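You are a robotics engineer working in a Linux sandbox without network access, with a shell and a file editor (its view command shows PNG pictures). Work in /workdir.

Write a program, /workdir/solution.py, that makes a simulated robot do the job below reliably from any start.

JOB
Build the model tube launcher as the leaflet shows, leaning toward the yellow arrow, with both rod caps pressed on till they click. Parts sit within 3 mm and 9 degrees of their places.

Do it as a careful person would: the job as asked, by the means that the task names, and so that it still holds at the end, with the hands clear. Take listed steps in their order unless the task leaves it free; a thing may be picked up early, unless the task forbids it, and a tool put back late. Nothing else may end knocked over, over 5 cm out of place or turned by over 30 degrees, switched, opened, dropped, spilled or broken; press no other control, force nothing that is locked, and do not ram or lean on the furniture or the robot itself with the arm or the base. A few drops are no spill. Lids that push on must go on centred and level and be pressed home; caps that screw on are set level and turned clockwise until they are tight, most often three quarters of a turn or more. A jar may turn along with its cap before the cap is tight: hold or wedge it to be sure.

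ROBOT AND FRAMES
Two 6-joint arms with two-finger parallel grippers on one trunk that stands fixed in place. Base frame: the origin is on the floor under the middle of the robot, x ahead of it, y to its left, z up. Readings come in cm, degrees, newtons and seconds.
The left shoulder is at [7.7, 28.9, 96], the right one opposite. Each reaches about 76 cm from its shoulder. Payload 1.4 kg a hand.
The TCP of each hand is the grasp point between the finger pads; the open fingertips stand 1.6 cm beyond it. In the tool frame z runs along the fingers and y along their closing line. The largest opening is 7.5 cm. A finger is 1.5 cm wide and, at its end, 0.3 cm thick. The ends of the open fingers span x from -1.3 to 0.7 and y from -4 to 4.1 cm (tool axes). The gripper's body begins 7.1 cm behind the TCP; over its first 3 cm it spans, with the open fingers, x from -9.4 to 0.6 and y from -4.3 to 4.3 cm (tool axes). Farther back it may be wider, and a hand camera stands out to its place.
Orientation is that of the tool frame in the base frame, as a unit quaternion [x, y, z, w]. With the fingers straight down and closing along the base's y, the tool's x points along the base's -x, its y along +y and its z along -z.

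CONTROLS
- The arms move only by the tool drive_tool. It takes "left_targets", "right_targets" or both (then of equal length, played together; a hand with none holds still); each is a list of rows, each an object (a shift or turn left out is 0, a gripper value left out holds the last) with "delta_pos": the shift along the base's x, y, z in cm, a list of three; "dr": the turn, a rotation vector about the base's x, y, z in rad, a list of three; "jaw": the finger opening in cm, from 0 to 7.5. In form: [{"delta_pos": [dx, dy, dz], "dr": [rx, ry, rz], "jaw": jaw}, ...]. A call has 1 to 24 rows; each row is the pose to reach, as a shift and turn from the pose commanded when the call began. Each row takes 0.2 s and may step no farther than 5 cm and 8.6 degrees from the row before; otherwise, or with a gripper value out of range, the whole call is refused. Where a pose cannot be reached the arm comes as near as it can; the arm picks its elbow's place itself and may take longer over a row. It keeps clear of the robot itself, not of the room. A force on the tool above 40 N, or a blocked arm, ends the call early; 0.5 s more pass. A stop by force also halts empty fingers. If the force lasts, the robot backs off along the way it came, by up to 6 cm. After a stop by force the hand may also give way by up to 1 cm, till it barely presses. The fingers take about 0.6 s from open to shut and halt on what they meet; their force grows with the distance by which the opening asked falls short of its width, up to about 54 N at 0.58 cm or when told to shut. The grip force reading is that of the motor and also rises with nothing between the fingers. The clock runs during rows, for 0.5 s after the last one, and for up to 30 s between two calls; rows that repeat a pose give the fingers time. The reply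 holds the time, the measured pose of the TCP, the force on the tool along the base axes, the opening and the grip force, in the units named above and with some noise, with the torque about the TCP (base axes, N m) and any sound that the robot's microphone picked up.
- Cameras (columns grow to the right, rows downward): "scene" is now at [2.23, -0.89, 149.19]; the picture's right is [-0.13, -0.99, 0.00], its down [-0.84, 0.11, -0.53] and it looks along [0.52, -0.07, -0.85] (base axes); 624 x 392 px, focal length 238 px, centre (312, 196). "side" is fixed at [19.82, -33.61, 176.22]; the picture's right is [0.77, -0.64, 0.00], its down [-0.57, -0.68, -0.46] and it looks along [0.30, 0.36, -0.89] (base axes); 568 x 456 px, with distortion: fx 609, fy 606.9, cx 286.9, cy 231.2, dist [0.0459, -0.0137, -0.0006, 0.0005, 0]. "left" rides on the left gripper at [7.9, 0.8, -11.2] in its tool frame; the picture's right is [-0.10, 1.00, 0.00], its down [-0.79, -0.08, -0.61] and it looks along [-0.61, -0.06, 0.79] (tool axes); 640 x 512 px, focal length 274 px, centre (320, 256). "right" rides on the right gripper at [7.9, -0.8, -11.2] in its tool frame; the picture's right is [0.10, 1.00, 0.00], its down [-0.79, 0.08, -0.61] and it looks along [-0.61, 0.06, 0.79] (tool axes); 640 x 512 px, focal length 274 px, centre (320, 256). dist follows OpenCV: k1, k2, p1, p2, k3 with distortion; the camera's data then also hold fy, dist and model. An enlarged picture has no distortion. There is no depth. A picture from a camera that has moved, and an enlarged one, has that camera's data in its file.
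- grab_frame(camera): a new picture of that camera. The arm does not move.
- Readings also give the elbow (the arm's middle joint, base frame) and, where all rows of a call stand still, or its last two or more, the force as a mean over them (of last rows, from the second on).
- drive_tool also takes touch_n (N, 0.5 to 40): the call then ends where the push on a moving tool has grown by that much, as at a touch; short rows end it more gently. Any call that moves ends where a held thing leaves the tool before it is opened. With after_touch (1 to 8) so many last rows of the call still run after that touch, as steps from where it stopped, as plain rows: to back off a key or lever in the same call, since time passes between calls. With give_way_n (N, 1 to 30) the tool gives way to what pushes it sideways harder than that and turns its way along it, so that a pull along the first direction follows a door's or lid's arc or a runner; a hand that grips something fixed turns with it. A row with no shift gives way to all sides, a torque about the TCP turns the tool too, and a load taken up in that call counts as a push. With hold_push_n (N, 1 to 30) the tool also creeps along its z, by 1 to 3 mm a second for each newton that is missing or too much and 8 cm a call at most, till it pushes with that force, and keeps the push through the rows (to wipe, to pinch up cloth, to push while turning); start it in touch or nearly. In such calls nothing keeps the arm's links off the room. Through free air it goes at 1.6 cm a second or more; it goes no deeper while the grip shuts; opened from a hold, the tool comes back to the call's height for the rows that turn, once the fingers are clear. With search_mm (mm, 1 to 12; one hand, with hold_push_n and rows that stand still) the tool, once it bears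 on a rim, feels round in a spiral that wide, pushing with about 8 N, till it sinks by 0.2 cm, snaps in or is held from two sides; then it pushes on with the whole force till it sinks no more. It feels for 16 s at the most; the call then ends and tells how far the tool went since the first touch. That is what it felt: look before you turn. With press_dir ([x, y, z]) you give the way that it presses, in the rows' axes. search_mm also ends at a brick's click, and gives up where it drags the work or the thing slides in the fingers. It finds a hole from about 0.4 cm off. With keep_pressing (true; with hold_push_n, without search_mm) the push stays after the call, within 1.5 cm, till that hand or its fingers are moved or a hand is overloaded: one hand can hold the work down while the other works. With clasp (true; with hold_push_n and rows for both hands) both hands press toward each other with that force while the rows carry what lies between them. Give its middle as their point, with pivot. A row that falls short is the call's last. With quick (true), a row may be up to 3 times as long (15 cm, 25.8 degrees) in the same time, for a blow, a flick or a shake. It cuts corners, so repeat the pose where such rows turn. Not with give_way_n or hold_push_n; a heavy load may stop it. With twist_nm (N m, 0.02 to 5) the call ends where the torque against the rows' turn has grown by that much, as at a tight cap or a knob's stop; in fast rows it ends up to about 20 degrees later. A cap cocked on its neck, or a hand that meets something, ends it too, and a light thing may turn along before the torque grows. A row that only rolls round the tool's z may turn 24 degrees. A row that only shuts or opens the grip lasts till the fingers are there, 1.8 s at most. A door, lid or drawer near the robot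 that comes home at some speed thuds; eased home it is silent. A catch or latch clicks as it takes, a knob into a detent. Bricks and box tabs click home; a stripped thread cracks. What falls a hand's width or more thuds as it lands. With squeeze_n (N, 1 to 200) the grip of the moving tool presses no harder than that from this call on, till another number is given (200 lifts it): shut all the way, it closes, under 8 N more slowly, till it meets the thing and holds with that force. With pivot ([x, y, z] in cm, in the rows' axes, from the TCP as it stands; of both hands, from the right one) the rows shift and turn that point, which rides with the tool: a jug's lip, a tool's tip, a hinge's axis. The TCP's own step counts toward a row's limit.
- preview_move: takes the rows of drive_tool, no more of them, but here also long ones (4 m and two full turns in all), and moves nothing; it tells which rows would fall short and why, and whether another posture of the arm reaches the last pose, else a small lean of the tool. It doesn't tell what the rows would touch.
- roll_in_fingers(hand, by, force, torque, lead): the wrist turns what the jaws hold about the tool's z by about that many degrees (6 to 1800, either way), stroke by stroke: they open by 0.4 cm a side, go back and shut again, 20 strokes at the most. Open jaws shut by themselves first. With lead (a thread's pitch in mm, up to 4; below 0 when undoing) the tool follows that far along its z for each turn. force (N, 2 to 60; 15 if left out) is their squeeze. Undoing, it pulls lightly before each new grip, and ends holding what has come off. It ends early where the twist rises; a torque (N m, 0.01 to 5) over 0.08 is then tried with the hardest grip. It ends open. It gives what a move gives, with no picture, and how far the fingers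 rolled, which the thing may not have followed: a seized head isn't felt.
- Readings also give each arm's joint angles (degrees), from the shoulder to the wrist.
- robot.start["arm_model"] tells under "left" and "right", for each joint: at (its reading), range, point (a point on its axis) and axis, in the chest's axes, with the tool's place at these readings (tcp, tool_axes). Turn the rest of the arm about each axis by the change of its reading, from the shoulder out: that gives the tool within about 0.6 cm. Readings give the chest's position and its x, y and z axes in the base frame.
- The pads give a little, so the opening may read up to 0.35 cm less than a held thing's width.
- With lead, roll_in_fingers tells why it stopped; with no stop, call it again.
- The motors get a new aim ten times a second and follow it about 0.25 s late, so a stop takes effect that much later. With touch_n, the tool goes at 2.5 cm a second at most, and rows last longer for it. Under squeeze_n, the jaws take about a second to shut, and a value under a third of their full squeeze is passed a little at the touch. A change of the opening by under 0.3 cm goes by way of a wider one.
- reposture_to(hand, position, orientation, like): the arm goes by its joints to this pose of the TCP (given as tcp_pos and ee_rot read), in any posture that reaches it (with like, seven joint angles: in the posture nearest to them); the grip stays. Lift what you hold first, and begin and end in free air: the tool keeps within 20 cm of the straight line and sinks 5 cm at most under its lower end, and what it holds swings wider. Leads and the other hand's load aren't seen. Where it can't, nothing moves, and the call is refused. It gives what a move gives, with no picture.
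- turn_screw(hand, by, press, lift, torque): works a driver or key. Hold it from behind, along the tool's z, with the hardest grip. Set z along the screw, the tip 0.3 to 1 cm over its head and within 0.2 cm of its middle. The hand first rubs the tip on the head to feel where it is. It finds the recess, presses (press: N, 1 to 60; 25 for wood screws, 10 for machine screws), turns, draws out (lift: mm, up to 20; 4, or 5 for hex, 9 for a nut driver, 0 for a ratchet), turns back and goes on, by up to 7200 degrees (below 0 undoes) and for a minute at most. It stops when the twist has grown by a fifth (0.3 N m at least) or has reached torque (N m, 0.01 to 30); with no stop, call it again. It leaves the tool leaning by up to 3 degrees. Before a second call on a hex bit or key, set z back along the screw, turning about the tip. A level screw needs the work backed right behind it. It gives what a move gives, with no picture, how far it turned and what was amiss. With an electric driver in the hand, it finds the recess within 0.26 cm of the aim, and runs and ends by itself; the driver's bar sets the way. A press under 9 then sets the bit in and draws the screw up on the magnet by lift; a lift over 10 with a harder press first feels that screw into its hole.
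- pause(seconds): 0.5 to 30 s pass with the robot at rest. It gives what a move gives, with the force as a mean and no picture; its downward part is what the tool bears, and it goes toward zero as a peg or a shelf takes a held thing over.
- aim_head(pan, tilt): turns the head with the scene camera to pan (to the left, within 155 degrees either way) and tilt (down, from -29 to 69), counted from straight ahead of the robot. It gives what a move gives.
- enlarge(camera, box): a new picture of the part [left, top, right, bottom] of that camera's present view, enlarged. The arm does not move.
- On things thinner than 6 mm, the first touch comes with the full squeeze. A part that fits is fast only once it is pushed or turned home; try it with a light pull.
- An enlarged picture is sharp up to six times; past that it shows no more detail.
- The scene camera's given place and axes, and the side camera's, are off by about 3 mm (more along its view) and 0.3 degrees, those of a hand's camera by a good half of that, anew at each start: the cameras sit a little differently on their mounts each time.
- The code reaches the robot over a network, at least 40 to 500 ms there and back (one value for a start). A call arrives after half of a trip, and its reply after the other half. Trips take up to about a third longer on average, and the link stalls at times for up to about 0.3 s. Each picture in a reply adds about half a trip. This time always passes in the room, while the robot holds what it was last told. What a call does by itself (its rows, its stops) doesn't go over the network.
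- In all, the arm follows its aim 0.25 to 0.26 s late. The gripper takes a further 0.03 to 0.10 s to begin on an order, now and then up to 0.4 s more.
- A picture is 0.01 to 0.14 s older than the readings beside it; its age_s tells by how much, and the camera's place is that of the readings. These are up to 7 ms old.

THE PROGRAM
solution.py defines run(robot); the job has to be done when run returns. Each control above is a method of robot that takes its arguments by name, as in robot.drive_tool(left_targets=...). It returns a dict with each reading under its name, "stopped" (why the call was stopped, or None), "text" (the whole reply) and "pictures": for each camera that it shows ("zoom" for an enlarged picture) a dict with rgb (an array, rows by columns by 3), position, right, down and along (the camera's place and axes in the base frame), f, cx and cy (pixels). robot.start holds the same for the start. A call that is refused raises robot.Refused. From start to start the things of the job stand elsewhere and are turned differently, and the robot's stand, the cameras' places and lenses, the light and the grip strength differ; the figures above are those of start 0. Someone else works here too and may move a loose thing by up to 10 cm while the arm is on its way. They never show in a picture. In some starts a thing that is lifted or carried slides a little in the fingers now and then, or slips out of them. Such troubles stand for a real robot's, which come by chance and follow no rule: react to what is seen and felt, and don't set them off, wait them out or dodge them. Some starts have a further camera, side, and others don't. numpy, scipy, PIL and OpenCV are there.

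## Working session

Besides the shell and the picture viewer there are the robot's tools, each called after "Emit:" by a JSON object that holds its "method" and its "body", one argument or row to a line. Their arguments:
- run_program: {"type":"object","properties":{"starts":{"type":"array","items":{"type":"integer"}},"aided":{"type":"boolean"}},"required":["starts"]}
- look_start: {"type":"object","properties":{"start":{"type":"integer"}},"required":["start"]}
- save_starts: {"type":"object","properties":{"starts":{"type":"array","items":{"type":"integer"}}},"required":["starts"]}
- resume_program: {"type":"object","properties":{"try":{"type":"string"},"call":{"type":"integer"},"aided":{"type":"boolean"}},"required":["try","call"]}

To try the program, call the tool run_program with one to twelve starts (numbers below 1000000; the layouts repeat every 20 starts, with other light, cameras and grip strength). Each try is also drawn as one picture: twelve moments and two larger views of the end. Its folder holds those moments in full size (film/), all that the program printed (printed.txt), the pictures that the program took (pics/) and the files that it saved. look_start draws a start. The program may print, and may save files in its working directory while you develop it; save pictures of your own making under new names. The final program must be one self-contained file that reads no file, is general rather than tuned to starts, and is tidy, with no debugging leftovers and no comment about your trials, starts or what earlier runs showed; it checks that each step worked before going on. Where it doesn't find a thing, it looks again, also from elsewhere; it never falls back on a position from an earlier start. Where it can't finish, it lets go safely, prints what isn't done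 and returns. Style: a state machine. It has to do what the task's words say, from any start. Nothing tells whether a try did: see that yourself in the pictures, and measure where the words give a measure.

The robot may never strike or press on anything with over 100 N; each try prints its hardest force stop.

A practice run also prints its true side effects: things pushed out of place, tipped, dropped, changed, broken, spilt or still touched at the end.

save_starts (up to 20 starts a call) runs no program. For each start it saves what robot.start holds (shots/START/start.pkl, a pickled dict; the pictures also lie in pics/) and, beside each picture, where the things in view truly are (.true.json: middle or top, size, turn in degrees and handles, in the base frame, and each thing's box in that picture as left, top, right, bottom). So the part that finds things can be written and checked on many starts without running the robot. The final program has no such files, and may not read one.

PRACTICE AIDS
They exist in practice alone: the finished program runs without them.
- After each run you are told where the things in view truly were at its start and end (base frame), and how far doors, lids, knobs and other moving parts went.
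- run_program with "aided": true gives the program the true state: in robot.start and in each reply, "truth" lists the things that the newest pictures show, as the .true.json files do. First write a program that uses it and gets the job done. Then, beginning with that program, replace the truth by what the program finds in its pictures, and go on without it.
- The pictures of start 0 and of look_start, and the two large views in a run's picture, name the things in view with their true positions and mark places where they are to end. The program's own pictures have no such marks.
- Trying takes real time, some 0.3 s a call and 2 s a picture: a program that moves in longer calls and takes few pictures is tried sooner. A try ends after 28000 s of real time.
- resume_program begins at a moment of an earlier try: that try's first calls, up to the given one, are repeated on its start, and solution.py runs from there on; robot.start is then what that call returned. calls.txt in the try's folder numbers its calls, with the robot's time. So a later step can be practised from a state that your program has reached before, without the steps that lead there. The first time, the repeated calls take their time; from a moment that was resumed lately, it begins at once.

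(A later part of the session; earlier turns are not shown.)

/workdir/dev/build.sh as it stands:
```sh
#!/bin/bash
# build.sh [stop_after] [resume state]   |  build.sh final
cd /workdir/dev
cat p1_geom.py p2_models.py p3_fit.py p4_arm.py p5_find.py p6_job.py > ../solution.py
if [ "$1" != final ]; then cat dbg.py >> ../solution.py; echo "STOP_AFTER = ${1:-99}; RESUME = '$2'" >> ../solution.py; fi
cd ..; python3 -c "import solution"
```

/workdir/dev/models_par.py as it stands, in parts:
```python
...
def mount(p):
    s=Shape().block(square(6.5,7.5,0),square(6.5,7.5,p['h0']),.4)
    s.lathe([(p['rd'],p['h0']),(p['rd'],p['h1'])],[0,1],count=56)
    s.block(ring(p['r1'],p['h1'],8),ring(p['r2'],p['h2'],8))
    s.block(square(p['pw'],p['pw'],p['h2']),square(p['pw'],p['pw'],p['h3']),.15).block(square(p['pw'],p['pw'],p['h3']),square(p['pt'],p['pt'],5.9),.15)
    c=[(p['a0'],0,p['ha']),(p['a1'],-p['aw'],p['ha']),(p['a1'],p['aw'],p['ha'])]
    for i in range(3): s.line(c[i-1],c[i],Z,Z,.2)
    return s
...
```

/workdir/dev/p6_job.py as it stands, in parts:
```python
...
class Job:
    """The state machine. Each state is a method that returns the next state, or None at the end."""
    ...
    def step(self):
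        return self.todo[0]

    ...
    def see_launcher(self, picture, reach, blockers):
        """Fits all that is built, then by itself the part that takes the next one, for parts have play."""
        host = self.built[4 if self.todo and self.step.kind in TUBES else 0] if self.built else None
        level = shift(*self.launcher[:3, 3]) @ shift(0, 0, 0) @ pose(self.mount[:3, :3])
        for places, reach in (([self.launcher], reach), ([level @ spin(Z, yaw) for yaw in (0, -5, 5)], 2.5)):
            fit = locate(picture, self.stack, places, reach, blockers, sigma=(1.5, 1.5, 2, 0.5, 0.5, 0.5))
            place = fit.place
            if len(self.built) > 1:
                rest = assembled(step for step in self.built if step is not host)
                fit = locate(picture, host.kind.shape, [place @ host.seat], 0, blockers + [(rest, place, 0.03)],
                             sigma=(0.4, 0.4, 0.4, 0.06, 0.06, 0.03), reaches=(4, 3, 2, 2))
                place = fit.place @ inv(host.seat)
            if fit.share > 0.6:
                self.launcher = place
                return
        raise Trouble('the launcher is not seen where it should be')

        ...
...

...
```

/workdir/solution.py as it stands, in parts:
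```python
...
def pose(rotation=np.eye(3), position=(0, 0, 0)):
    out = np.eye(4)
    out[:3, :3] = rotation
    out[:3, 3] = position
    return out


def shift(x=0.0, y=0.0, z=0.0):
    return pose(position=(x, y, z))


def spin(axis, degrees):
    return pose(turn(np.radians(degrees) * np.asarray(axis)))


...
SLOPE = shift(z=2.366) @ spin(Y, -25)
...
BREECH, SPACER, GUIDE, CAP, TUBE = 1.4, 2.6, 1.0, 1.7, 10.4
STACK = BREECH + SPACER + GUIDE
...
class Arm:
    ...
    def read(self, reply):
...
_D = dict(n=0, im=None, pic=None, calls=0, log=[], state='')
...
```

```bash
            target = self.next_height(height, aimed) - (0.1 * catches if height < 0.5 else 0)
            arm.move(self.goal(target), pace=0.8 if height - target > 1.2 else 0.4, learn=target > step.mouths[0])
            self.observe()
            reached = self.relation()[2, 3]
            if target < height - 0.3 and reached > max(target + 0.33, 0.35) and target < step.mouths[0]:
                if any(abs(reached - mouth) < 0.25 for mouth in step.mouths) or height - reached < 0.2:
                    catches += 1
                    if catches > 4:
                        break
                    arm.move(self.goal(reached + 0.35), pace=0.4, learn=False)
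                    self.observe()
        raise Trouble(f'the {step.kind.name} does not go in')

    def press(self):
        """Presses a cap till it clicks. The push aims at the mount's middle, or the cradle would rock."""
        arm, depth = self.arm, 3.0
        for force in (10, 14, 17, 20, 23, 26, 30, 30):
            if 'snap' in arm.sounds or 'click' in arm.sounds:
                break
            cap = (arm.tool @ self.held)[:3, 3]
            arm.push(self.held[:3, 3], force * unit(self.launcher[:3, 3] - depth * Z - cap))
            self.observe()
            if self.launcher[:3, 2] @ unit((cap - self.launcher[:3, 3]) * (1, 1, 0)) > np.radians(3):
                depth = max(depth - 2.5, -2)
        arm.push(self.held[:3, 3], np.zeros(3))
        return self.release

    def release(self):
        arm, kind = self.arm, self.step.kind
        self.gripping = False
        arm.set_jaw(min(kind.width + (0.7 if kind.round else 1.4), 7.5))
        arm.move(shift(*self.axis * 4.5) @ arm.tool, pace=1.2)
        return self.check

    def check(self):
        """With the hand drawn back, sees whether the part sits in its seat."""
        step, kind = self.step, self.step.kind
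        picture = self.look_at_seat(self.launcher @ self.seat)
        self.see_launcher(picture, 1.0, [(kind.shape, self.launcher @ self.seat, 0.15)])
        seat = self.launcher @ self.seat
        fit = locate(picture, kind.shape, [seat], 0.5, [(self.stack, self.launcher, -0.05)],
                     sigma=(1.5, 1.5, 0.05, 0.1, 0.1, 0.3) if kind.round else doubt(kind, 3, 0.3))
        off = difference(inv(seat) @ fit.place, np.eye(4))
        if fit.share < 0.5 or norm(off[:3]) > 0.25 or np.degrees(norm(off[3:])) > 6:
            raise Trouble(f'the {kind.name} does not sit in its place')
        if kind is CRADLE:
            self.launcher = fit.place
        self.built.append(self.todo.pop(0))
        self.stack, self.troubles = assembled(self.built), 0
        return self.choose

    # ---- the end

    def review(self):
        """With the hands clear, sees that all parts are there and how far the cradle has turned on its peg."""
        for arm in self.arms:
            self.park(arm)
        picture = self.head_view(self.mount[:3, 3], 8, 9, 14)
        seat = self.mount @ shift(z=PEG_FOOT)
        whole = locate(picture, self.stack, [seat @ spin(Z, yaw) for yaw in (0, -4, 4)], 1.0,
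                       sigma=(0.5, 0.5, 3, 0.2, 0.2, 0.1))
        mount = locate(picture, MOUNT.shape, [self.mount], 0.5, [(self.stack, whole.place, 0.1)],
                       sigma=(0.2, 0.2, 1, 0.3, 0.3, 0.1))
        if min(whole.share, mount.share) < 0.45:
            raise Trouble('the launcher does not look whole')
        self.twist = heading(inv(mount.place) @ whole.place)
        return self.square if abs(self.twist) > 1.0 and self.squarings < 3 else self.report

    def square(self):
        """Lays both open fingers against the guide plate's front edge, which turns the cradle square."""
        arm = self.arm
        self.squarings += 1

        def comb(gap):
            edge = self.launcher @ spin(Z, -self.twist) @ SLOPE @ shift(-2.8 - gap, 0, STACK - GUIDE)
            return edge @ spin(Y, -35) @ DOWN @ shift(1.09, 0, -1.6)

        arm.travel(self.clear_height() + 2.5, comb(6), comb(2.5), jaw=7.5)
        self.see_launcher(arm.look(apply(self.launcher, self.stack.point)), 1.2, [])
        arm.move(comb(0.8), pace=1.0)
        self.see_launcher(arm.look(apply(self.launcher, self.stack.point)), 0.5, [])
        arm.move(comb(-0.1 * self.squarings), pace=0.3, learn=False)
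        arm.move(comb(1), comb(7), pace=1.0)
        self.launcher = self.launcher @ spin(Z, -self.twist)
        return self.review

    def report(self):
        if self.todo:
            print('Not done:', ', '.join(step.kind.name for step in self.todo))
        elif self.troubles >= self.TRIES:
            print('Not done: the last look at the launcher')
        else:
            print(f'Done. The cradle is {abs(self.twist):.1f} degrees off the arrow.')

    # ---- when something has gone wrong

    def withdraw(self):
        """Draws the hand, and what it holds, off the launcher along the seat's axis."""
        arm, step = self.arm, self.step
        x, y, height = self.relation()[:3, 3]
        if np.hypot(x, y) < 3 and height < step.mouths[0] + 1.5:
            arm.move(shift(*self.axis * (step.mouths[0] + 2 - height)) @ arm.tool, pace=0.8, learn=False)

    def put_back(self):
        arm, kind = self.arm, self.step.kind
        self.withdraw()
        goal = self.part @ inv(self.held)
        arm.travel(self.clear_height() + kind.height, shift(z=3) @ goal)
        arm.move(goal, pace=0.6, learn=False)
        self.gripping = False
        arm.set_jaw(min(kind.width + 1.4, 7.5))

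    def recover(self):
        if self.mount is None:
            return self.find_mount
        if not self.calibrated:
            return self.calibrate
        if not self.todo:
            return self.review
        if self.holds():
            if self.troubles % 3:
                self.withdraw()
                return self.carry
            self.put_back()
        elif self.gripping:
            self.gripping = False
            self.arm.set_jaw(min(self.step.kind.width + 0.7, 7.5))
            self.withdraw()
        return self.survey

    def give_up(self):
        if self.todo and self.holds():
            self.put_back()
        for arm in self.arms:
            self.park(arm)
        return self.report


def run(robot):
    Job(robot).run()
E
python3 - <<'E'
s=open('/workdir/dev/p5_find.py').read()
s=s.replace("RED_TUBE, BLUE_TUBE = tube_kind","TUBES = RED_TUBE, BLUE_TUBE = tube_kind").replace("        self.round = symmetry == 0\n","        self.round, self.squeeze = symmetry == 0, 200\n")
open('/workdir/dev/p5_find.py','w').write(s)
E
cat > dbg.py <<'E'


# ======== development layer
import os, pickle, traceback, time as _time
np.set_printoptions(precision=2, suppress=True, linewidth=170, sign=' ', floatmode='fixed')
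_D = dict(n=0, im=None, pic=None, calls=0, log=[], state='', fits='', fitlog=[], job=None, clock=0, events=[])
def _fmt(d): return ' '.join('%.1f' % v for v in d[:3, 3] * 10).replace('-0.0', '0').replace('0.0 ', '0 ') + ' r ' + ' '.join('%.1f' % v for v in np.degrees(turn_vector(d))).replace('-0.0', '0')
def _flush():
    if _D['im'] is not None:
        cv2.putText(_D['im'], _D['tag'], (60, 16), 0, .55, (255, 0, 255), 1, cv2.LINE_AA)
        cv2.imwrite('f%03d.jpg' % _D['n'], _D['im'][..., ::-1], [1, 88]); _D['im'] = None
def _draw(pic, shape, seen, blockers):
    if _D['pic'] is not pic:
        _flush(); _D['pic'] = pic; _D['n'] = pic.number; _D['tag'] = _D['state']
    if _D['im'] is None: _D['im'] = np.ascontiguousarray(np.clip(pic.rgb, 0, 255).astype(np.uint8))
    _, px, n = pic.edges(shape, seen, blockers)
    if len(px):
        o, c = pic.edge_offsets(px, n, 2)
        for (u, v), oo in zip(px, o):
            cv2.circle(_D['im'], (int(round(u*16)), int(round(v*16))), 14, (0,255,255) if abs(oo) < .9 else (255,0,0), -1, cv2.LINE_AA, 4)
_pinit = Picture.__init__
def _pi(self, data): _pinit(self, data); self.number = _D['calls']
Picture.__init__ = _pi
_locate = locate
def locate(picture, shape, places, reach=0.0, blockers=(), **k):
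    fit = _locate(picture, shape, places, reach, blockers, **k); job = _D['job']; arm = job.arm; back = inv(picture.camera)
    if shape is not job.stack or len(job.built) < 2 or not job.todo: _draw(picture, shape, fit.seen, picture.blockers + [(o, back @ a, m) for o, a, m in blockers])
    _D['fitlog'].append(dict(call=_D['calls'], side=arm.side, q=arm.q.copy(), motor=arm.motor.copy(), order=arm.order.copy(), offset=arm.offset.copy(), eye=arm.eye, seen=fit.seen, share=fit.share, count=fit.count,
        state=_D['state'], n=len(shape.point), camera=picture.camera, built=len(job.built), expected=back @ places[0], opening=arm.opening, stack=shape is job.stack))
    d = inv(places[0]) @ fit.place
    _D['fits'] += ' (%s%.2f/%d %s)' % ('W' * (len(places) > 1), fit.share, fit.count, _fmt(d)) if k.get('reaches') is None else ' h%.2f' % fit.share
    return fit
def _wrap(name):
    inner = getattr(Job, name)
    def outer(self, *a, **k):
        _D['fits'] = ''
        try: return inner(self, *a, **k)
        finally:
            r = self.relation() if name == 'observe' else inv(self.grip) @ inv(self.part) @ self.arm.tool
            print('  #%d %s' % (_D['calls'], name[:3]), _fmt(r), _D['fits']); _D['fits'] = ''
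    setattr(Job, name, outer)
_wrap('observe'); _wrap('see_loose')
class _Robot:
    def __init__(s, robot): s.r = robot; s.start = robot.start; s.Refused = robot.Refused
    def __getattr__(s, name):
        def call(**k):
            _D['calls'] += 1; r = getattr(s.r, name)(**k); _D['clock'] = r.get('clock', _D['clock'])
            if r.get('stopped'): print('  #%d STOPPED' % _D['calls'], r['stopped']); _D['events'].append((_D['calls'], r['text']))
            if r.get('heard'): print('  #%d heard' % _D['calls'], repr(r['heard']))
            if 'truth' in r: _D['truth'] = r['truth']
            if name == 'drive_tool': _D['reply'] = {k: v for k, v in r.items() if k not in ('pictures', 'text')}
            return r
        return call
_drive = Arm.drive
def _p(self, rows, order, **k):
    try: _drive(self, rows, order, **k)
    finally: _D['log'].append(dict(call=_D['calls'], side=self.side, order=self.order.copy(), q=self.q.copy(), motor=self.motor.copy(), fr=self.friction.copy(), state=_D['state'], rows=len(rows), r=_D['reply']))
Arm.drive = _p
_push = Arm.push
def _pu(self, point, force):
    _push(self, point, force); print('  #%d push' % _D['calls'], force, 'felt', _D['reply'].get(self.side + '_mean force'))
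Arm.push = _pu
ARMKEYS = ('order', 'friction', 'doubt', 'offset', 'eye', 'zero', 'low', 'high', 'pivots', 'axes', 'home')
def _states(job):
    for name in [n for n in vars(Job) if n in STATES]:
        def make(name, inner):
            def outer(self):
                _D['state'] = name + ' ' + (self.step.kind.name if self.todo else ''); _D['fits'] = ''
                if name not in ('approach', 'close', 'insert', 'release', 'check'):
                    print('#%d %s' % (_D['calls'], _D['state'] + ' t=%d' % _D['clock'] if name in ('choose', 'recover') else name), ('open %.2f' % self.arm.opening) if name in ('carry', 'recover') and self.arm else '')
                if name == 'choose':
                    pickle.dump({k: v for k, v in vars(self).items() if k in ('mount', 'launcher', 'rack')} | dict(
                        loose={k.name: v for k, v in self.loose.items()}, built=len(self.built), arm=self.arm.side, start=self.robot.start, calls=_D['calls'], head=self.head and vars(self.head) | dict(maps={}),
                        arms=[{k: getattr(a, k) for k in ARMKEYS} for a in self.arms]), open('state%03d.pkl' % _D['calls'], 'wb'))
                    if len(self.built) >= STOP_AFTER: return None
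                try: return inner(self)
                finally:
                    if _D['fits']: print('  #%d %s' % (_D['calls'], name), _D['fits'], 'twist %.1f' % self.twist if name == 'review' else '')
                    if name == 'survey': print('   loose', {k.name: [p[:3, 3].round(1).tolist() + [round(heading(p))] for p in v] for k, v in self.loose.items() if any(s.kind is k for s in self.todo)})
            outer.__name__ = name
            return outer
        setattr(Job, name, make(name, getattr(Job, name)))
STATES = 'find_mount survey calibrate choose approach close carry insert press release check review square recover give_up look_around inspect turn_over'.split()
def run(robot):
    import builtins, io
    out = io.StringIO(); globals()['print'] = lambda *a, **k: builtins.print(*a, file=out, **k)
    try: _run(robot)
    finally:
        open('log.txt', 'w').write(out.getvalue())
        builtins.print('\n'.join(l[:120] for l in out.getvalue().split('\n') if any(w in l for w in ('Trouble', 'Error', 'Not done', 'Done')))[-500:])
def _run(robot):
    rb = _Robot(robot)
    if RESUME: S = pickle.load(open(RESUME, 'rb')); rb.start = S['start']
    job = _D['job'] = Job(rb); _states(job)
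    try:
        if RESUME:
            _D['calls'] = S['calls']; now = rb.pause(seconds=0.5); job.head = Picture.__new__(Picture); vars(job.head).update(S['head'] | dict(blockers=[]))
            job.mount, job.launcher, job.rack = S['mount'], S.get('launcher', S.get('cradle')), S['rack']; job.calibrated = True
            kinds = {k.name: k for k in globals().values() if isinstance(k, Kind)}
            job.loose = {kinds[k]: v for k, v in S['loose'].items()}
            job.built, job.todo = job.todo[:S['built']], job.todo[S['built']:]
            if job.built: job.stack = assembled(job.built)
            for a, d in zip(job.arms, S['arms']):
                vars(a).update(d); a.read(now)
                if a.side == S['arm']: job.arm = a
            job.find_mount = job.choose
        job.run()
    except Exception:
        print(traceback.format_exc()[-900:])
    finally:
        _flush(); pickle.dump(_D['log'], open('log.pkl', 'wb')); pickle.dump(_D['fitlog'], open('fits.pkl', 'wb')); pickle.dump(_D['events'], open('events.pkl', 'wb'))
        for a in job.arms: print(a.side, 'offset', a.offset, 'eye', a.eye[:3, 3], 'fr', a.friction.T.ravel())
E
cat > mock.py <<'E'
import pickle,sys,os,types
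import numpy as np
src=''.join(open('/workdir/dev/'+f+'.py').read() for f in('p1_geom','p2_models','p3_fit','p4_arm','p5_find','p6_job'))
open('/tmp/mocksol.py','w').write(src); sys.path.insert(0,'/tmp')
from mocksol import *
import mocksol as S
np.set_printoptions(precision=0,suppress=True,linewidth=170)
class R:
    class Refused(Exception): pass
    def __init__(s,n):
        s.start=pickle.load(open(f'/workdir/shots/{n}/start.pkl','rb')); s.r=dict(s.start); s.A={h:Arm(s,h) for h in('left','right')}; s.calls=0; s.rows=0; s.looks=0
        s.cmd={h:s.A[h].tool for h in s.A}; s.lo={h:s.A[h].q.copy() for h in s.A}; s.hi={h:s.A[h].q.copy() for h in s.A}; s.width=0; s.trace=[]
    def drive_tool(s,**k):
        s.calls+=1
        for h,a in s.A.items():
            if h+'_targets' not in k: continue
            c0=s.cmd[h]; assert len(k[h+'_targets'])<=24
            for row in k[h+'_targets']:
                c=pose(turn(row['dr'])@c0[:3,:3],c0[:3,3]+row['delta_pos']); d=difference(c,s.cmd[h]); assert norm(d[:3])<5 and np.degrees(norm(d[3:]))<8.6
                s.cmd[h]=c; lo,hi=a.low.copy(),a.high.copy(); a.low=lo-5; a.high=hi+5; a.low[2]=2; o=a.solve(c); a.low,a.high=lo,hi; s.rows+=1
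                if norm(difference(a.chain(o)[0],c))>.05: print('SHORT',h,o)
                a.q=np.clip(a.q,o-a.BAND,o+a.BAND); s.lo[h]=np.minimum(s.lo[h],a.q); s.hi[h]=np.maximum(s.hi[h],a.q)
                if 'jaw' in row: s.r[h+'_opening']=row['jaw'] or s.width
                s.trace.append((s.state,h,a.tool,s.r[h+'_opening']))
            t=a.tool; s.r[h+'_tcp_pos']=t[:3,3].tolist(); s.r[h+'_ee_rot']=Rotation.from_matrix(t[:3,:3]).as_quat().tolist(); s.r[h+'_joint angles']=np.insert(a.q,2,0).tolist()
        s.r['stopped']=None; s.r['text']=''; s.r['heard']='snap' if s.state=='press' else ''; return dict(s.r)
def loc(picture,shape,places,*a,**k): return types.SimpleNamespace(place=places[0],share=1.,count=200,merit=200)
def look(self,*a,**k): self.robot.looks+=1
S.locate=loc; Arm.look=look; Job.head_view=lambda *a: None
def start(n):
    r=R(n); j=Job(r); j.mount=shift(48.5,3,74.8); j.launcher=j.mount@shift(z=4.5); j.rack=shift(55,-16.8,74.8); at=lambda x,y,z=74.8: shift(x,y,z); r.state=''
    j.loose={CRADLE:[at(60.5,22)],BREECH_PLATE:[at(51.9,22)],GUIDE_PLATE:[at(43.1,22)],SPACERS:[at(44,-10),at(44,-15.5)],CAPS:[at(44,-21),at(44,-26.5)],
      RED_TUBE:[at(52,-12,75.1),at(58,-12,75.1),at(58,-16.8,75.1)],BLUE_TUBE:[at(52,-16.8,75.1),at(52,-21.6,75.1),at(58,-21.6,75.1)]}
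    for a in j.arms: j.park(a)
    j.arm=j.arms[0]; return r,j
if __name__=='__main__':
  for n in map(int,sys.argv[1:]):
    r,j=start(n); st=j.choose; sq=0
    while st:
        name=r.state=st.__name__
        if j.todo: r.width=j.step.kind.width
        if name=='close': print(j.step.kind.name,j.arm.side,j.part[:3,3],'q',j.arm.q,end=' ')
        if name=='release': print('seat q',j.arm.q,r.calls,r.looks,r.rows)
        if name=='report' and not sq: sq=1; st=j.square; continue
        st=st()
    print(r.calls,r.looks,r.rows,r.lo,r.hi)
    print([np.round(t[2][:3,3],1).tolist() for t in r.trace if t[0]=='square'][::3])
E
python3 mock.py 0
```

```text
cradle left [60. 22. 75.] q [  7.  63.  56.  49.  71. -83.] seat q [ 30.  54.  63.  52.  73. -58.] 13 6 135
breech plate left [52. 22. 75.] q [  9.  54.  75.  49.  75. -80.] seat q [ 37.  36.  96.  19.  92. -56.] 27 15 254
spacer right [ 44. -10.  75.] q [ 30.  36. 107.  14. 102.  28.] seat q [ 52.  47.  78.  18. 127.  39.] 43 24 401
spacer right [ 44. -16.  75.] q [ 23.  32. 115.  10.  99.  21.] seat q [ 42.  30. 108.  -0. 121.  30.] 57 33 510
guide plate left [43. 22. 75.] q [ 11.  37. 106.  34.  75. -78.] seat q [ 39.  30.  96.  25.  93. -55.] 71 40 650
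rod cap right [ 44. -21.  75.] q [ 15.  30. 121.   5.  96.  13.] seat q [ 51.  46.  81.  32. 129.  39.] 87 48 798
rod cap right [ 44. -26.  75.] q [  6.  29. 123.   3.  92.   5.] seat q [ 44.  28. 109.   6. 115.  32.] 102 56 921
red tube right [ 52. -12.  75.] q [ 24.  37.  90.  25. 102.  21.] seat q [ 52.  35.  89.  14. 130.  36.] 116 65 1039
blue tube right [ 52. -17.  75.] q [18. 34. 96. 22. 99. 16.] seat q [ 49.  30.  97.  10. 128.  34.] 130 74 1166
red tube right [ 58. -12.  75.] q [ 21.  50.  68.  34. 100.  18.] seat q [ 47.  26. 104.   5. 127.  31.] 144 83 1292
blue tube right [ 52. -22.  75.] q [ 12.  31. 100.  19.  96.  10.] seat q [ 55.  33.  95.  12. 132.  39.] 158 92 1423
red tube right [ 58. -17.  75.] q [16. 46. 75. 30. 98. 14.] seat q [ 52.  28. 103.   7. 130.  36.] 173 101 1557
blue tube right [ 58. -22.  75.] q [10. 43. 80. 27. 95.  9.] seat q [ 49.  24. 110.   3. 129.  34.] 188 110 1691
Done. The cradle is 0.0 degrees off the arrow.
199 113 1838 {'left': array([-33.,  -5.,  28.,  19.,  71., -83.]), 'right': array([-41., -20.,  25., -13.,  87., -41.])} {'left': array([ 41.,  63., 106.,  83.,  95.,  33.]), 'right': array([ 62.,  54., 123.,  83., 140.,  46.])}
[[25.0, -45.0, 101.9], [27.4, -35.2, 100.9], [29.7, -25.8, 99.8], [31.9, -17.3, 98.8], [33.7, -9.8, 98.0], [35.1, -3.9, 97.3], [36.2, 0.3, 96.9], [36.7, 2.6, 96.6], [36.9, 3.1, 96.5], [36.8, 3.1, 88.1], [36.8, 3.0, 82.5], [36.9, 2.9, 81.4], [40.1, 3.0, 82.9], [40.7, 2.9, 83.1], [41.7, 2.9, 83.6], [41.9, 2.9, 83.7], [42.4, 2.9, 83.9], [42.5, 2.9, 83.9], [41.5, 3.1, 83.7], [40.6, 3.1, 83.2], [38.4, 3.1, 82.2], [36.8, 3.0, 81.4], [36.0, 3.0, 81.0]]
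```

```bash
cd /workdir/dev; python3 - <<'E'
s=open('p6_job.py').read()
s=s.replace('''        def comb(gap):
            edge = self.launcher @ spin(Z, -self.twist) @ SLOPE @ shift(-2.8 - gap, 0, STACK - GUIDE)
''','''        def comb(gap):
            edge = self.launcher @ spin(Z, -self.twist) @ shift(x=-gap) @ SLOPE @ shift(-2.8, 0, STACK - GUIDE)
''').replace("shift(*self.launcher[:3, 3]) @ shift(0, 0, 0) @ pose(self.mount[:3, :3])","pose(self.mount[:3, :3], self.launcher[:3, 3])")
open('p6_job.py','w').write(s)
E
cat > x1.py <<'E'

_close = Job.close
def close(self):
    self.step.kind.squeeze = {7: 200, 8: 15, 9: 30, 10: 8, 11: 200, 12: 15}[len(self.built)]
    return _close(self)
Job.close = close
_check = Job.check
def check(self):
    try: return _check(self)
    finally: print([(t['centre'], t['tilt'], t['foot_top_z']) for t in _D['truth'] if 'tube' in t['name'] and t['centre'][1] > -5])
Job.check = check
Job.TRIES = 2
E
./build.sh 99 /workdir/runs/014_start1/state07.pkl; cat x1.py >> ../solution.py
```

```text
(no output)
```

Emit:
{"method": "resume_program", "body": {
  "try": "014_start1",
  "call": 261,
  "aided": true
}}

```text
start 1: the program ran to its end; ended at 896 s after 190 calls; force stops 0; side effects: none; picture: runs/016_start1/film.png
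truly, at the start (base frame, cm): launcher cradle middle [59.6, 22.0, 78.4], turned -90.0 degrees; breech plate middle [51.9, 22.0, 75.5], turned -90.0 degrees; spacer middle [44.0, -10.0, 76.1], turned -90.0 degrees; spacer middle [44.0, -15.5, 76.1], turned -90.0 degrees; guide plate middle [43.1, 22.0, 75.3], turned -90.0 degrees; red launch tube middle [58.0, -12.0, 80.3], turned -90.0 degrees; blue launch tube middle [58.0, -21.6, 80.3], turned -90.0 degrees; red launch tube middle [58.0, -16.8, 80.3], turned -90.0 degrees; blue launch tube middle [52.0, -16.8, 80.3], turned -90.0 degrees; red launch tube middle [52.0, -12.0, 80.3], turned -90.0 degrees; blue launch tube middle [52.0, -21.6, 80.3], turned -90.0 degrees; rod cap middle [44.0, -21.0, 75.6], turned -90.0 degrees; rod cap middle [44.0, -26.5, 75.6], turned -90.0 degrees; launcher mount middle [48.5, 3.0, 77.7], turned -90.0 degrees; teal t-shirt middle [44.8, -40.5, 76.2], its own corners (two of the hem, then the upper outer ends) [[49.9, -38.2, 74.3], [44.4, -41.1, 74.2], [41.6, -34.3, 74.1], [49.2, -52.0, 74.1]], the middle of its top edge [40.3, -44.0, 74.2], 22% lying open; launcher board middle [51.5, 3.0, 75.5], turned -90.0 degrees
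truly, at the end (base frame, cm): launcher cradle middle [47.7, 3.0, 82.9], turned -91.0 degrees; breech plate middle [48.2, 3.0, 82.3], turned -91.0 degrees; spacer middle [47.5, 8.6, 84.1], turned -91.0 degrees; spacer middle [47.3, -2.5, 84.1], turned -92.0 degrees; guide plate middle [46.6, 3.1, 85.8], turned -91.0 degrees; red launch tube middle [47.4, 0.1, 87.3], turned -91.0 degrees; blue launch tube middle [44.6, 0.1, 86.1], turned -91.0 degrees; red launch tube middle [44.7, 3.1, 86.1], turned -91.0 degrees; blue launch tube middle [47.4, 3.1, 87.3], turned -91.0 degrees; red launch tube middle [47.5, 6.1, 87.3], turned -91.0 degrees; blue launch tube middle [44.8, 6.1, 86.1], turned -91.0 degrees; rod cap middle [46.2, 8.6, 87.1], turned -92.0 degrees; rod cap middle [45.8, -2.7, 87.3], turned -66.0 degrees; teal t-shirt middle [44.8, -40.5, 76.2], its own corners (two of the hem, then the upper outer ends) [[49.9, -38.2, 74.3], [44.4, -41.1, 74.2], [41.6, -34.3, 74.1], [49.2, -52.0, 74.1]], the middle of its top edge [40.3, -44.0, 74.2], 22% lying open; orange t-shirt middle [46.7, 46.5, 76.5], its own corners (two of the hem, then the upper outer ends) [[45.2, 42.7, 74.2], [50.2, 46.7, 77.9], [57.4, 48.7, 75.8], [36.2, 41.3, 74.1]], the middle of its top edge [52.0, 58.4, 74.5], 22% lying open
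Done. The cradle is 1.4 degrees off the arrow.
```

```bash
cd /workdir; cat runs/016*/log.txt | cut -c1-200
```

```text
#262 choose red tube t=491 
  #264 see -27.4 -0.2 -49.5 r 0.3 -0.5 0.9  (0.91/129 3.0 -0.9 -1.1 r -0.1 -0.2 0)
  #266 see -5.3 -0.1 -10.2 r 0.1 0 0.4  (0.95/138 0.8 0.9 -0.4 r -0.1 0 0.0)
#269 carry open 1.16
  #272 obs 2.5 0.5 71.5 r 2.5 -1.7 -2.8  (0.83/113 -0.5 0 0.8 r 0 0.4 0) (0.67/355 -4.9 -7.2 3.1 r -3.4 1.9 1.5) h0.97
  #274 obs -0.3 -0.3 49.2 r 0.3 0.2 -0.1  (0.82/112 -0.2 0 0 r 0.0 0.1 0) (0.64/387 -0.1 -0.2 -0.4 r -0.3 0.2 -0.4) h0.93
  #276 obs -0.5 -0.8 41.2 r -0.2 0.4 0.3  (0.82/98 -0.2 0 0.0 r 0.0 0.1 0) (0.63/412 0.1 -0.4 -0.1 r -0.1 0.0 -0.3) h0.97
  #278 obs 0.9 0.6 17.9 r -0.2 0.1 -0.1  (0.76/71 0 0.1 -0.1 r 0.1 0 0.0) (0.67/503 0.1 0.5 -0.3 r 0.1 -0.1 0.0) h0.94
  #280 obs 0.7 0.5 14.6 r 0.2 0 0.2  (0.78/69 -0.1 0.1 0 r 0.1 0.1 0.0) (0.64/484 0.1 -0.3 -0.2 r -0.1 0.1 -0.3) h0.88
  #282 obs 0.2 0.5 7.2 r 0.3 0.2 0.6  (0.74/61 -0.3 -0.1 0 r -0.1 0.2 0) (W0.75/61 -0.6 -0.2 -0.2 r -0.2 0.6 0) (0.63/494 0.2 0.1 -0.2 r -0.1 -0.2 -0.9) h0.87
  #284 obs 0 0.6 0.8 r 0.4 0.3 1.0  (0.72/55 -0.4 0 -0.1 r 0.0 0.3 0.0) (W0.74/56 -0.5 0 -0.2 r 0 0.5 0.0) (0.68/547 0.6 0.3 0.2 r 0.0 -0.3 -1.0) h0.94
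[([47.4, 6.1, 87.3], 26, [82.4, 92.3]), ([81.6, -0.2, 87.3], 0, [74.0, 100.5])]
  #287 check  (0.66/408 0 0.2 0.8 r 0.0 0.1 -0.3) h0.97 (0.70/80 0.3 -0.2 -1.5 r -0.2 1.0 0) 
#287 choose blue tube t=535 
  #289 see -26.6 2.1 -49.7 r 0.1 -0.2 0.5  (0.96/137 2.6 -2.5 -1.0 r -0.2 0.1 0)
  #291 see -4.6 -1.4 -9.7 r 0 -0.2 0.2  (0.84/122 0.9 1.4 -0.6 r -0.1 0.1 0.0)
#294 carry open 1.29
  #297 obs 1.4 0.4 72.8 r 0.2 -0.3 0  (0.88/115 1.2 0.3 0.2 r 0.2 -0.3 0) (0.64/420 0.9 -1.7 -0.1 r -0.3 -0.1 -0.1) h0.99
  #299 obs 0 0.1 49.6 r 0.1 0.2 0.1  (0.84/110 -0.2 0 -0.1 r -0.1 0.4 0) (0.67/507 0.3 0.6 -0.1 r -0.1 -0.2 -0.2) h0.94
  #301 obs 2.9 -0.5 43.6 r 0.0 -2.4 0.1  (0.83/103 2.1 0.1 0.1 r 0.0 -1.2 0.0) (0.62/481 -0.6 -0.4 -0.3 r -0.1 0.9 -0.2) h0.94
  #303 obs 0.6 0.2 18.7 r 0.1 1.3 -0.5  (0.82/80 -0.1 0 -0.2 r 0 0.3 0) (0.65/567 1.7 0.2 0.0 r 0.2 -1.4 0.4) h0.92
  #305 obs 2.3 -0.6 15.3 r 0.0 -0.2 -0.4  (0.79/74 0.5 0 0.1 r 0.0 -0.3 0) (0.66/578 -0.3 1.3 0.5 r 0.0 -0.3 0.1) h0.93
  #307 obs 1.4 -0.1 15.0 r 0.1 0 -0.2  (0.84/76 0 0 0.0 r 0.0 0.1 0.0) (0.65/565 0.2 0.3 -0.4 r 0.0 -0.3 0.2) h0.92
  #309 obs 1.5 0.5 7.8 r 0.2 0.0 -0.3  (0.76/65 -0.1 -0.1 -0.1 r -0.1 0.1 0) (0.64/562 0.9 -0.3 0.2 r 0.1 -0.4 0.0) h0.91
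  #311 obs 1.0 0.5 0.6 r 0.3 0.3 -0.1  (0.78/61 -0.7 -0.1 -0.2 r 0 0.5 0) (0.58/496 0 0 0.0 r 0.1 0.1 0.1) h0.98
[([47.4, 3.0, 87.3], 25, [82.4, 92.3]), ([47.4, 6.0, 87.3], 26, [82.4, 92.3]), ([81.6, -0.2, 87.3], 0, [74.0, 100.5])]
  #314 check  (0.62/494 0.3 0.1 1.0 r 0.1 -0.1 0.1) h0.95 (0.78/90 0.1 0.4 -0.1 r 0.2 0.3 0.0) 
#314 choose red tube t=585 
  #316 see -22.2 1.6 -44.0 r 0.5 0.7 0.5  (0.92/131 2.3 -2.9 -1.1 r -0.1 -0.1 0)
  #318 see -10.6 -0.6 -16.5 r -0.4 -0.7 0.5  (0.96/136 0.3 1.8 -1.0 r 0 -0.1 0)
#323 carry open 1.26
  #326 obs -2.6 -0.1 70.5 r -0.1 1.9 0.2  (0.86/117 -3.3 -0.1 -1.9 r -0.1 1.7 0.0) (0.62/481 0.1 -1.7 0 r -0.3 0 -0.1) h0.92
  #328 obs -0.4 0.3 50.7 r 0 -0.1 0.3  (0.90/122 -0.3 -0.1 0.2 r 0 -0.1 0.0) (0.62/516 -0.1 1.1 0.1 r 0.1 0 -0.1) h0.91
  #330 obs 1.2 0.5 42.3 r 0.1 -1.0 -0.1  (0.90/115 0.8 0.1 0.2 r 0.1 -0.7 0) (0.62/534 0.4 0 -0.4 r -0.1 -0.1 -0.1) h0.90
  #332 obs 0.8 0.6 16.4 r 0.7 0.4 0.8  (0.79/78 -0.5 -0.1 -0.1 r 0 0.3 0) (0.64/619 0.3 -0.3 0.7 r 0.0 -0.5 -1.2) h0.91
  #334 obs 1.9 -0.2 7.1 r 0.5 -0.4 -0.6  (0.84/74 0 0 0.2 r 0.0 -0.1 0.0) (0.61/610 -1.0 1.3 0.1 r -0.3 -0.3 -0.1) h0.93
  #336 obs 2.3 1.2 1.6 r 0.5 -1.0 -0.5  (0.81/66 0.4 0.3 0.1 r 0.3 -0.4 0) (0.58/564 1.3 -0.5 0.7 r -0.1 -0.6 -0.1) h0.90
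  #338 obs 2.2 0.2 -0.2 r -0.3 -0.9 -0.3  (0.78/62 0.4 -0.3 0 r -0.3 -0.3 0.0) (0.59/564 -0.2 -0.9 0.1 r -0.3 -0.5 -0.2) h0.87
[([47.4, 0.0, 87.3], 26, [82.4, 92.3]), ([47.4, 3.0, 87.3], 25, [82.4, 92.3]), ([47.4, 6.1, 87.3], 26, [82.4, 92.3]), ([81.6, -0.2, 87.3], 0, [74.0, 100.5])]
  #341 check  (0.58/465 -0.2 0.1 1.6 r -0.1 -0.1 0.1) h0.90 (0.79/91 0.1 0.2 -0.6 r 0 0.3 0.0) 
#341 choose blue tube t=636 
  #343 see -24.3 2.1 -48.5 r 0.1 0 0.7  (0.94/135 3.1 -3.5 -1.6 r -0.3 0.1 0)
  #345 see -6.0 -1.0 -10.3 r 0.1 -0.2 0.3  (0.95/137 0 1.4 -0.5 r 0 0.2 0)
#348 carry open 1.33
  #351 obs 1.8 1.1 71.4 r -0.3 0.1 0.1  (0.68/91 0.4 0.1 0.4 r 0.1 0 0) (W0.72/96 0.9 0.2 -0.2 r 0.1 0.7 0) (0.62/613 -0.8 -0.7 0.3 r 0.2 0.0 0.2) h0.96
  #353 obs 0.1 -0.3 50.9 r -0.2 0.3 0  (0.87/116 0.2 0.1 -0.3 r 0.0 0.3 0.0) (0.63/608 -0.3 0.1 -0.4 r -0.1 0 -0.1) h0.96
  #355 obs 0.6 -0.3 41.6 r 0.2 0.1 0.2  (0.84/105 0.8 0 -0.1 r 0.0 -0.3 0) (0.65/639 0.4 0.1 0.3 r -0.1 -0.4 -0.2) h0.96
  #357 obs 0.3 -0.2 16.8 r -0.1 0.4 -0.5  (0.84/92 -0.6 -0.1 -0.1 r -0.1 0.5 0) (0.62/596 0.1 0.2 -0.2 r 0.0 -0.3 0.4) h0.90
  #359 obs 1.4 0.1 5.7 r 0.2 -0.4 0.0  (0.82/82 0.7 0.1 0.1 r 0.1 -0.5 0) (0.63/615 -0.5 0 -0.1 r -0.1 -0.3 0.0) h0.94
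  #361 obs 0.6 0.1 0.7 r 0.3 -0.4 0  (0.91/86 0.2 0 0 r 0.0 -0.1 0) (0.57/558 0.6 0 0.6 r 0.1 -0.2 0.0) h0.94
[([47.4, 0.1, 87.3], 26, [82.4, 92.3]), ([47.4, 3.1, 87.3], 26, [82.4, 92.3]), ([47.4, 6.1, 87.3], 26, [82.4, 92.3]), ([44.7, 6.1, 86.1], 26, [81.1, 91.1]), ([81.6, -0.2, 87.3], 0, [74.0, 100.5])]
  #364 check  (0.59/609 -0.4 0 1.1 r 0.1 -0.1 -0.4) h0.96 (0.77/99 0.3 0 -0.8 r 0.1 0.8 0.0) 
#364 choose red tube t=685 
  #367 see -25.8 2.7 -48.1 r 0 -0.1 0.3  (0.90/129 2.6 -3.4 -1.4 r -0.2 -0.1 0)
  #369 see -6.9 -1.2 -12.1 r -0.1 -0.3 0.1  (0.86/123 0.3 1.7 -1.1 r 0 0.1 0.0)
#372 carry open 1.16
  #375 obs -3.1 1.0 70.0 r 0.3 0.9 0.1  (0.88/120 -0.6 0.4 -0.7 r 0.3 0.5 0.0) (0.62/679 0.8 -1.4 -0.1 r -0.1 -0.1 -0.1) h0.94
  #377 obs 0.5 -1.3 50.0 r -0.2 0.1 0.2  (0.85/117 -0.2 -0.1 -0.1 r -0.1 0.1 0.0) (0.62/656 -0.1 0.9 0.1 r 0.1 0 0.1) h0.92
  #379 obs -0.8 0 42.4 r -0.1 0.5 0  (0.70/86 -0.9 -0.2 0.2 r -0.1 0.5 0) (W0.72/105 4.1 0.2 4.8 r 0.8 -9.8 0.2) (0.65/692 0 -0.2 0 r 0.0 -0.2 0.0) h0.93
  #381 obs 1.5 0.3 18.5 r 0.1 -0.8 0.1  (0.74/81 0.8 0 0.2 r 0.0 -0.7 0) (W0.73/79 0.7 0 0.4 r 0.0 -0.9 0) (0.57/584 0 0.5 0.3 r 0 -0.4 0) h0.95
  #383 obs 0.5 0.2 15.4 r 0.1 -0.1 0.1  (0.74/81 0 -0.1 0 r -0.1 -0.1 0.0) (W0.73/80 0 -0.1 0.0 r 0 -0.1 0.0) (0.57/573 0.3 0 0.1 r 0.1 -0.5 -0.4) h0.92
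  #385 obs 0.6 0.1 6.9 r 0.2 -0.2 -0.1  (0.76/73 -0.3 -0.1 0.1 r 0 0.1 0.0) (0.55/546 -0.1 0 0.1 r -0.1 -0.2 -0.1) h0.90
  #387 obs -0.3 1.0 0.9 r -0.1 0.0 0  (0.89/83 -1.0 -0.1 -0.1 r -0.1 0.6 0.0) (0.56/525 0.5 -0.1 0.0 r 0.1 0 0) h0.90
[([47.4, 0.1, 87.3], 26, [82.4, 92.3]), ([44.7, 3.1, 86.1], 27, [81.1, 91.0]), ([47.4, 3.1, 87.3], 26, [82.4, 92.3]), ([47.4, 6.1, 87.3], 27, [82.4, 92.3]), ([44.7, 6.1, 86.1], 26, [81.1, 91.0]), ([81
  #390 check  (0.61/670 -0.9 0.2 1.7 r 0.1 -0.2 0.1) h0.91 (0.70/87 0.2 0 -1.2 r 0.0 0.3 0) 
#390 choose blue tube t=737 
  #393 see -25.5 4.0 -48.8 r -0.2 0 0.4  (0.92/133 2.3 -4.9 -2.0 r -0.4 0.0 0.0)
  #395 see -3.0 -2.1 -9.0 r 0.0 -0.1 0  (0.90/128 0 2.4 -0.6 r 0.0 0.3 0.0)
#400 carry open 1.29
  #403 obs -0.2 1.1 73.6 r 0.7 0.1 0.4  (0.78/99 1.0 0.4 2.9 r 0.3 -0.2 0) (0.61/718 0.9 -1.4 0.1 r -0.3 -0.3 -0.4) h0.92
  #405 obs 0.7 -0.3 50.0 r -0.1 0.1 0.3  (0.83/105 0.2 0 -0.2 r 0 0.2 0.0) (0.60/694 0 0.7 -0.1 r 0.1 -0.2 0.0) h0.90
  #407 obs 2.1 -0.5 42.8 r 0 -1.0 0  (0.80/96 1.8 0.1 0.0 r 0.0 -1.0 0.0) (0.58/670 0.5 0.4 -0.1 r 0.0 -0.4 0) h0.93
  #409 obs -0.5 -0.1 19.1 r 0 0.9 -0.2  (0.78/79 -1.6 -0.1 -0.3 r -0.1 1.3 0) (0.53/583 0.4 0.2 -0.2 r -0.1 -0.3 0) h0.90
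  #411 obs 0.8 -0.4 14.5 r -0.1 -0.1 -0.2  (0.84/84 0.1 0 -0.1 r 0 0.1 0) (0.56/618 -0.2 0.1 0.1 r 0 -0.3 0.0) h0.92
  #413 obs 0.7 0.1 7.3 r 0.2 0 0.3  (0.81/77 1.0 0.1 0.1 r 0.1 -0.7 0.0) (0.55/594 0.7 0.1 0.7 r 0.1 -1.1 -0.6) h0.90
  #415 obs 2.5 1.1 0.7 r 0.6 -1.3 -0.1  (0.95/84 0.9 0 0.1 r 0.0 -0.7 0.0) (0.58/622 0 0.2 -0.1 r -0.1 0.1 -0.3) h0.92
[([47.3, 0.1, 87.3], 26, [82.4, 92.3]), ([44.6, 0.1, 86.1], 27, [81.1, 91.0]), ([44.7, 3.2, 86.1], 27, [81.1, 91.0]), ([47.4, 3.1, 87.3], 26, [82.4, 92.3]), ([47.5, 6.1, 87.3], 27, [82.4, 92.3]), ([44
  #418 check  (0.55/661 -1.0 -0.5 0.2 r -0.2 0.3 0.2) h0.85 (0.95/122 -0.1 1.0 0.6 r 1.2 -0.6 0) 
#418 choose  t=793 
#418 review 
  #421 review  (W0.58/519 -0.4 2.4 -0.9 r 0.0 -1.3 -1.2) (0.89/246 -1.0 2.3 -0.6 r 0.0 0 0.2) twist -1.5
#421 square 
  #428 square  (0.61/602 -0.2 1.1 -0.4 r 0.2 -0.2 0.2) h0.66 (0.65/565 0.3 0.9 0.1 r -0.3 0.0 0.1) h0.98 
#428 review 
  #431 review  (W0.58/514 -0.4 2.3 -0.9 r 0 -1.2 -1.3) (0.87/241 -1.0 2.3 -0.6 r 0.0 0 0.2) twist -1.5
#431 square 
  #438 square  (0.63/624 -0.1 0.7 -0.1 r 0.0 0.1 -1.9) h0.92 (0.62/550 -0.5 0.5 -0.1 r 0.1 -0.1 0.5) h0.68 
#438 review 
  #441 review  (W0.59/523 -0.4 2.4 -0.8 r 0.0 -1.3 -1.2) (0.89/246 -0.9 2.3 -0.7 r 0.0 0 0.2) twist -1.4
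#441 square 
  #448 square  (0.59/580 0.3 0.6 0.3 r 0.2 -0.1 -2.2) h0.95 (0.61/543 -0.6 0.7 -0.4 r 0.1 -0.1 0.4) h0.94 
#448 review 
  #451 review  (W0.59/525 -0.4 2.4 -0.8 r 0 -1.3 -1.2) (0.89/245 -1.0 2.3 -0.6 r 0.0 0 0.2) twist -1.4
Done. The cradle is 1.4 degrees off the arrow.
left offset [ 1.92 -1.98  1.90 -1.73  3.84 -1.52] eye [  7.92   0.86 -11.30] fr [ 0.09 -0.25 -0.44  0.22  0.12  0.17  0.35  1.72  0.92  1.06  0.90  0.63]
right offset [ 0.21  0.87 -1.92  2.33  0.82 -0.02] eye [  8.04  -0.72 -11.48] fr [-0.12 -0.64 -0.44  0.08  0.20  0.19  0.40  1.69  0.96  1.34  0.91  0.90]
```

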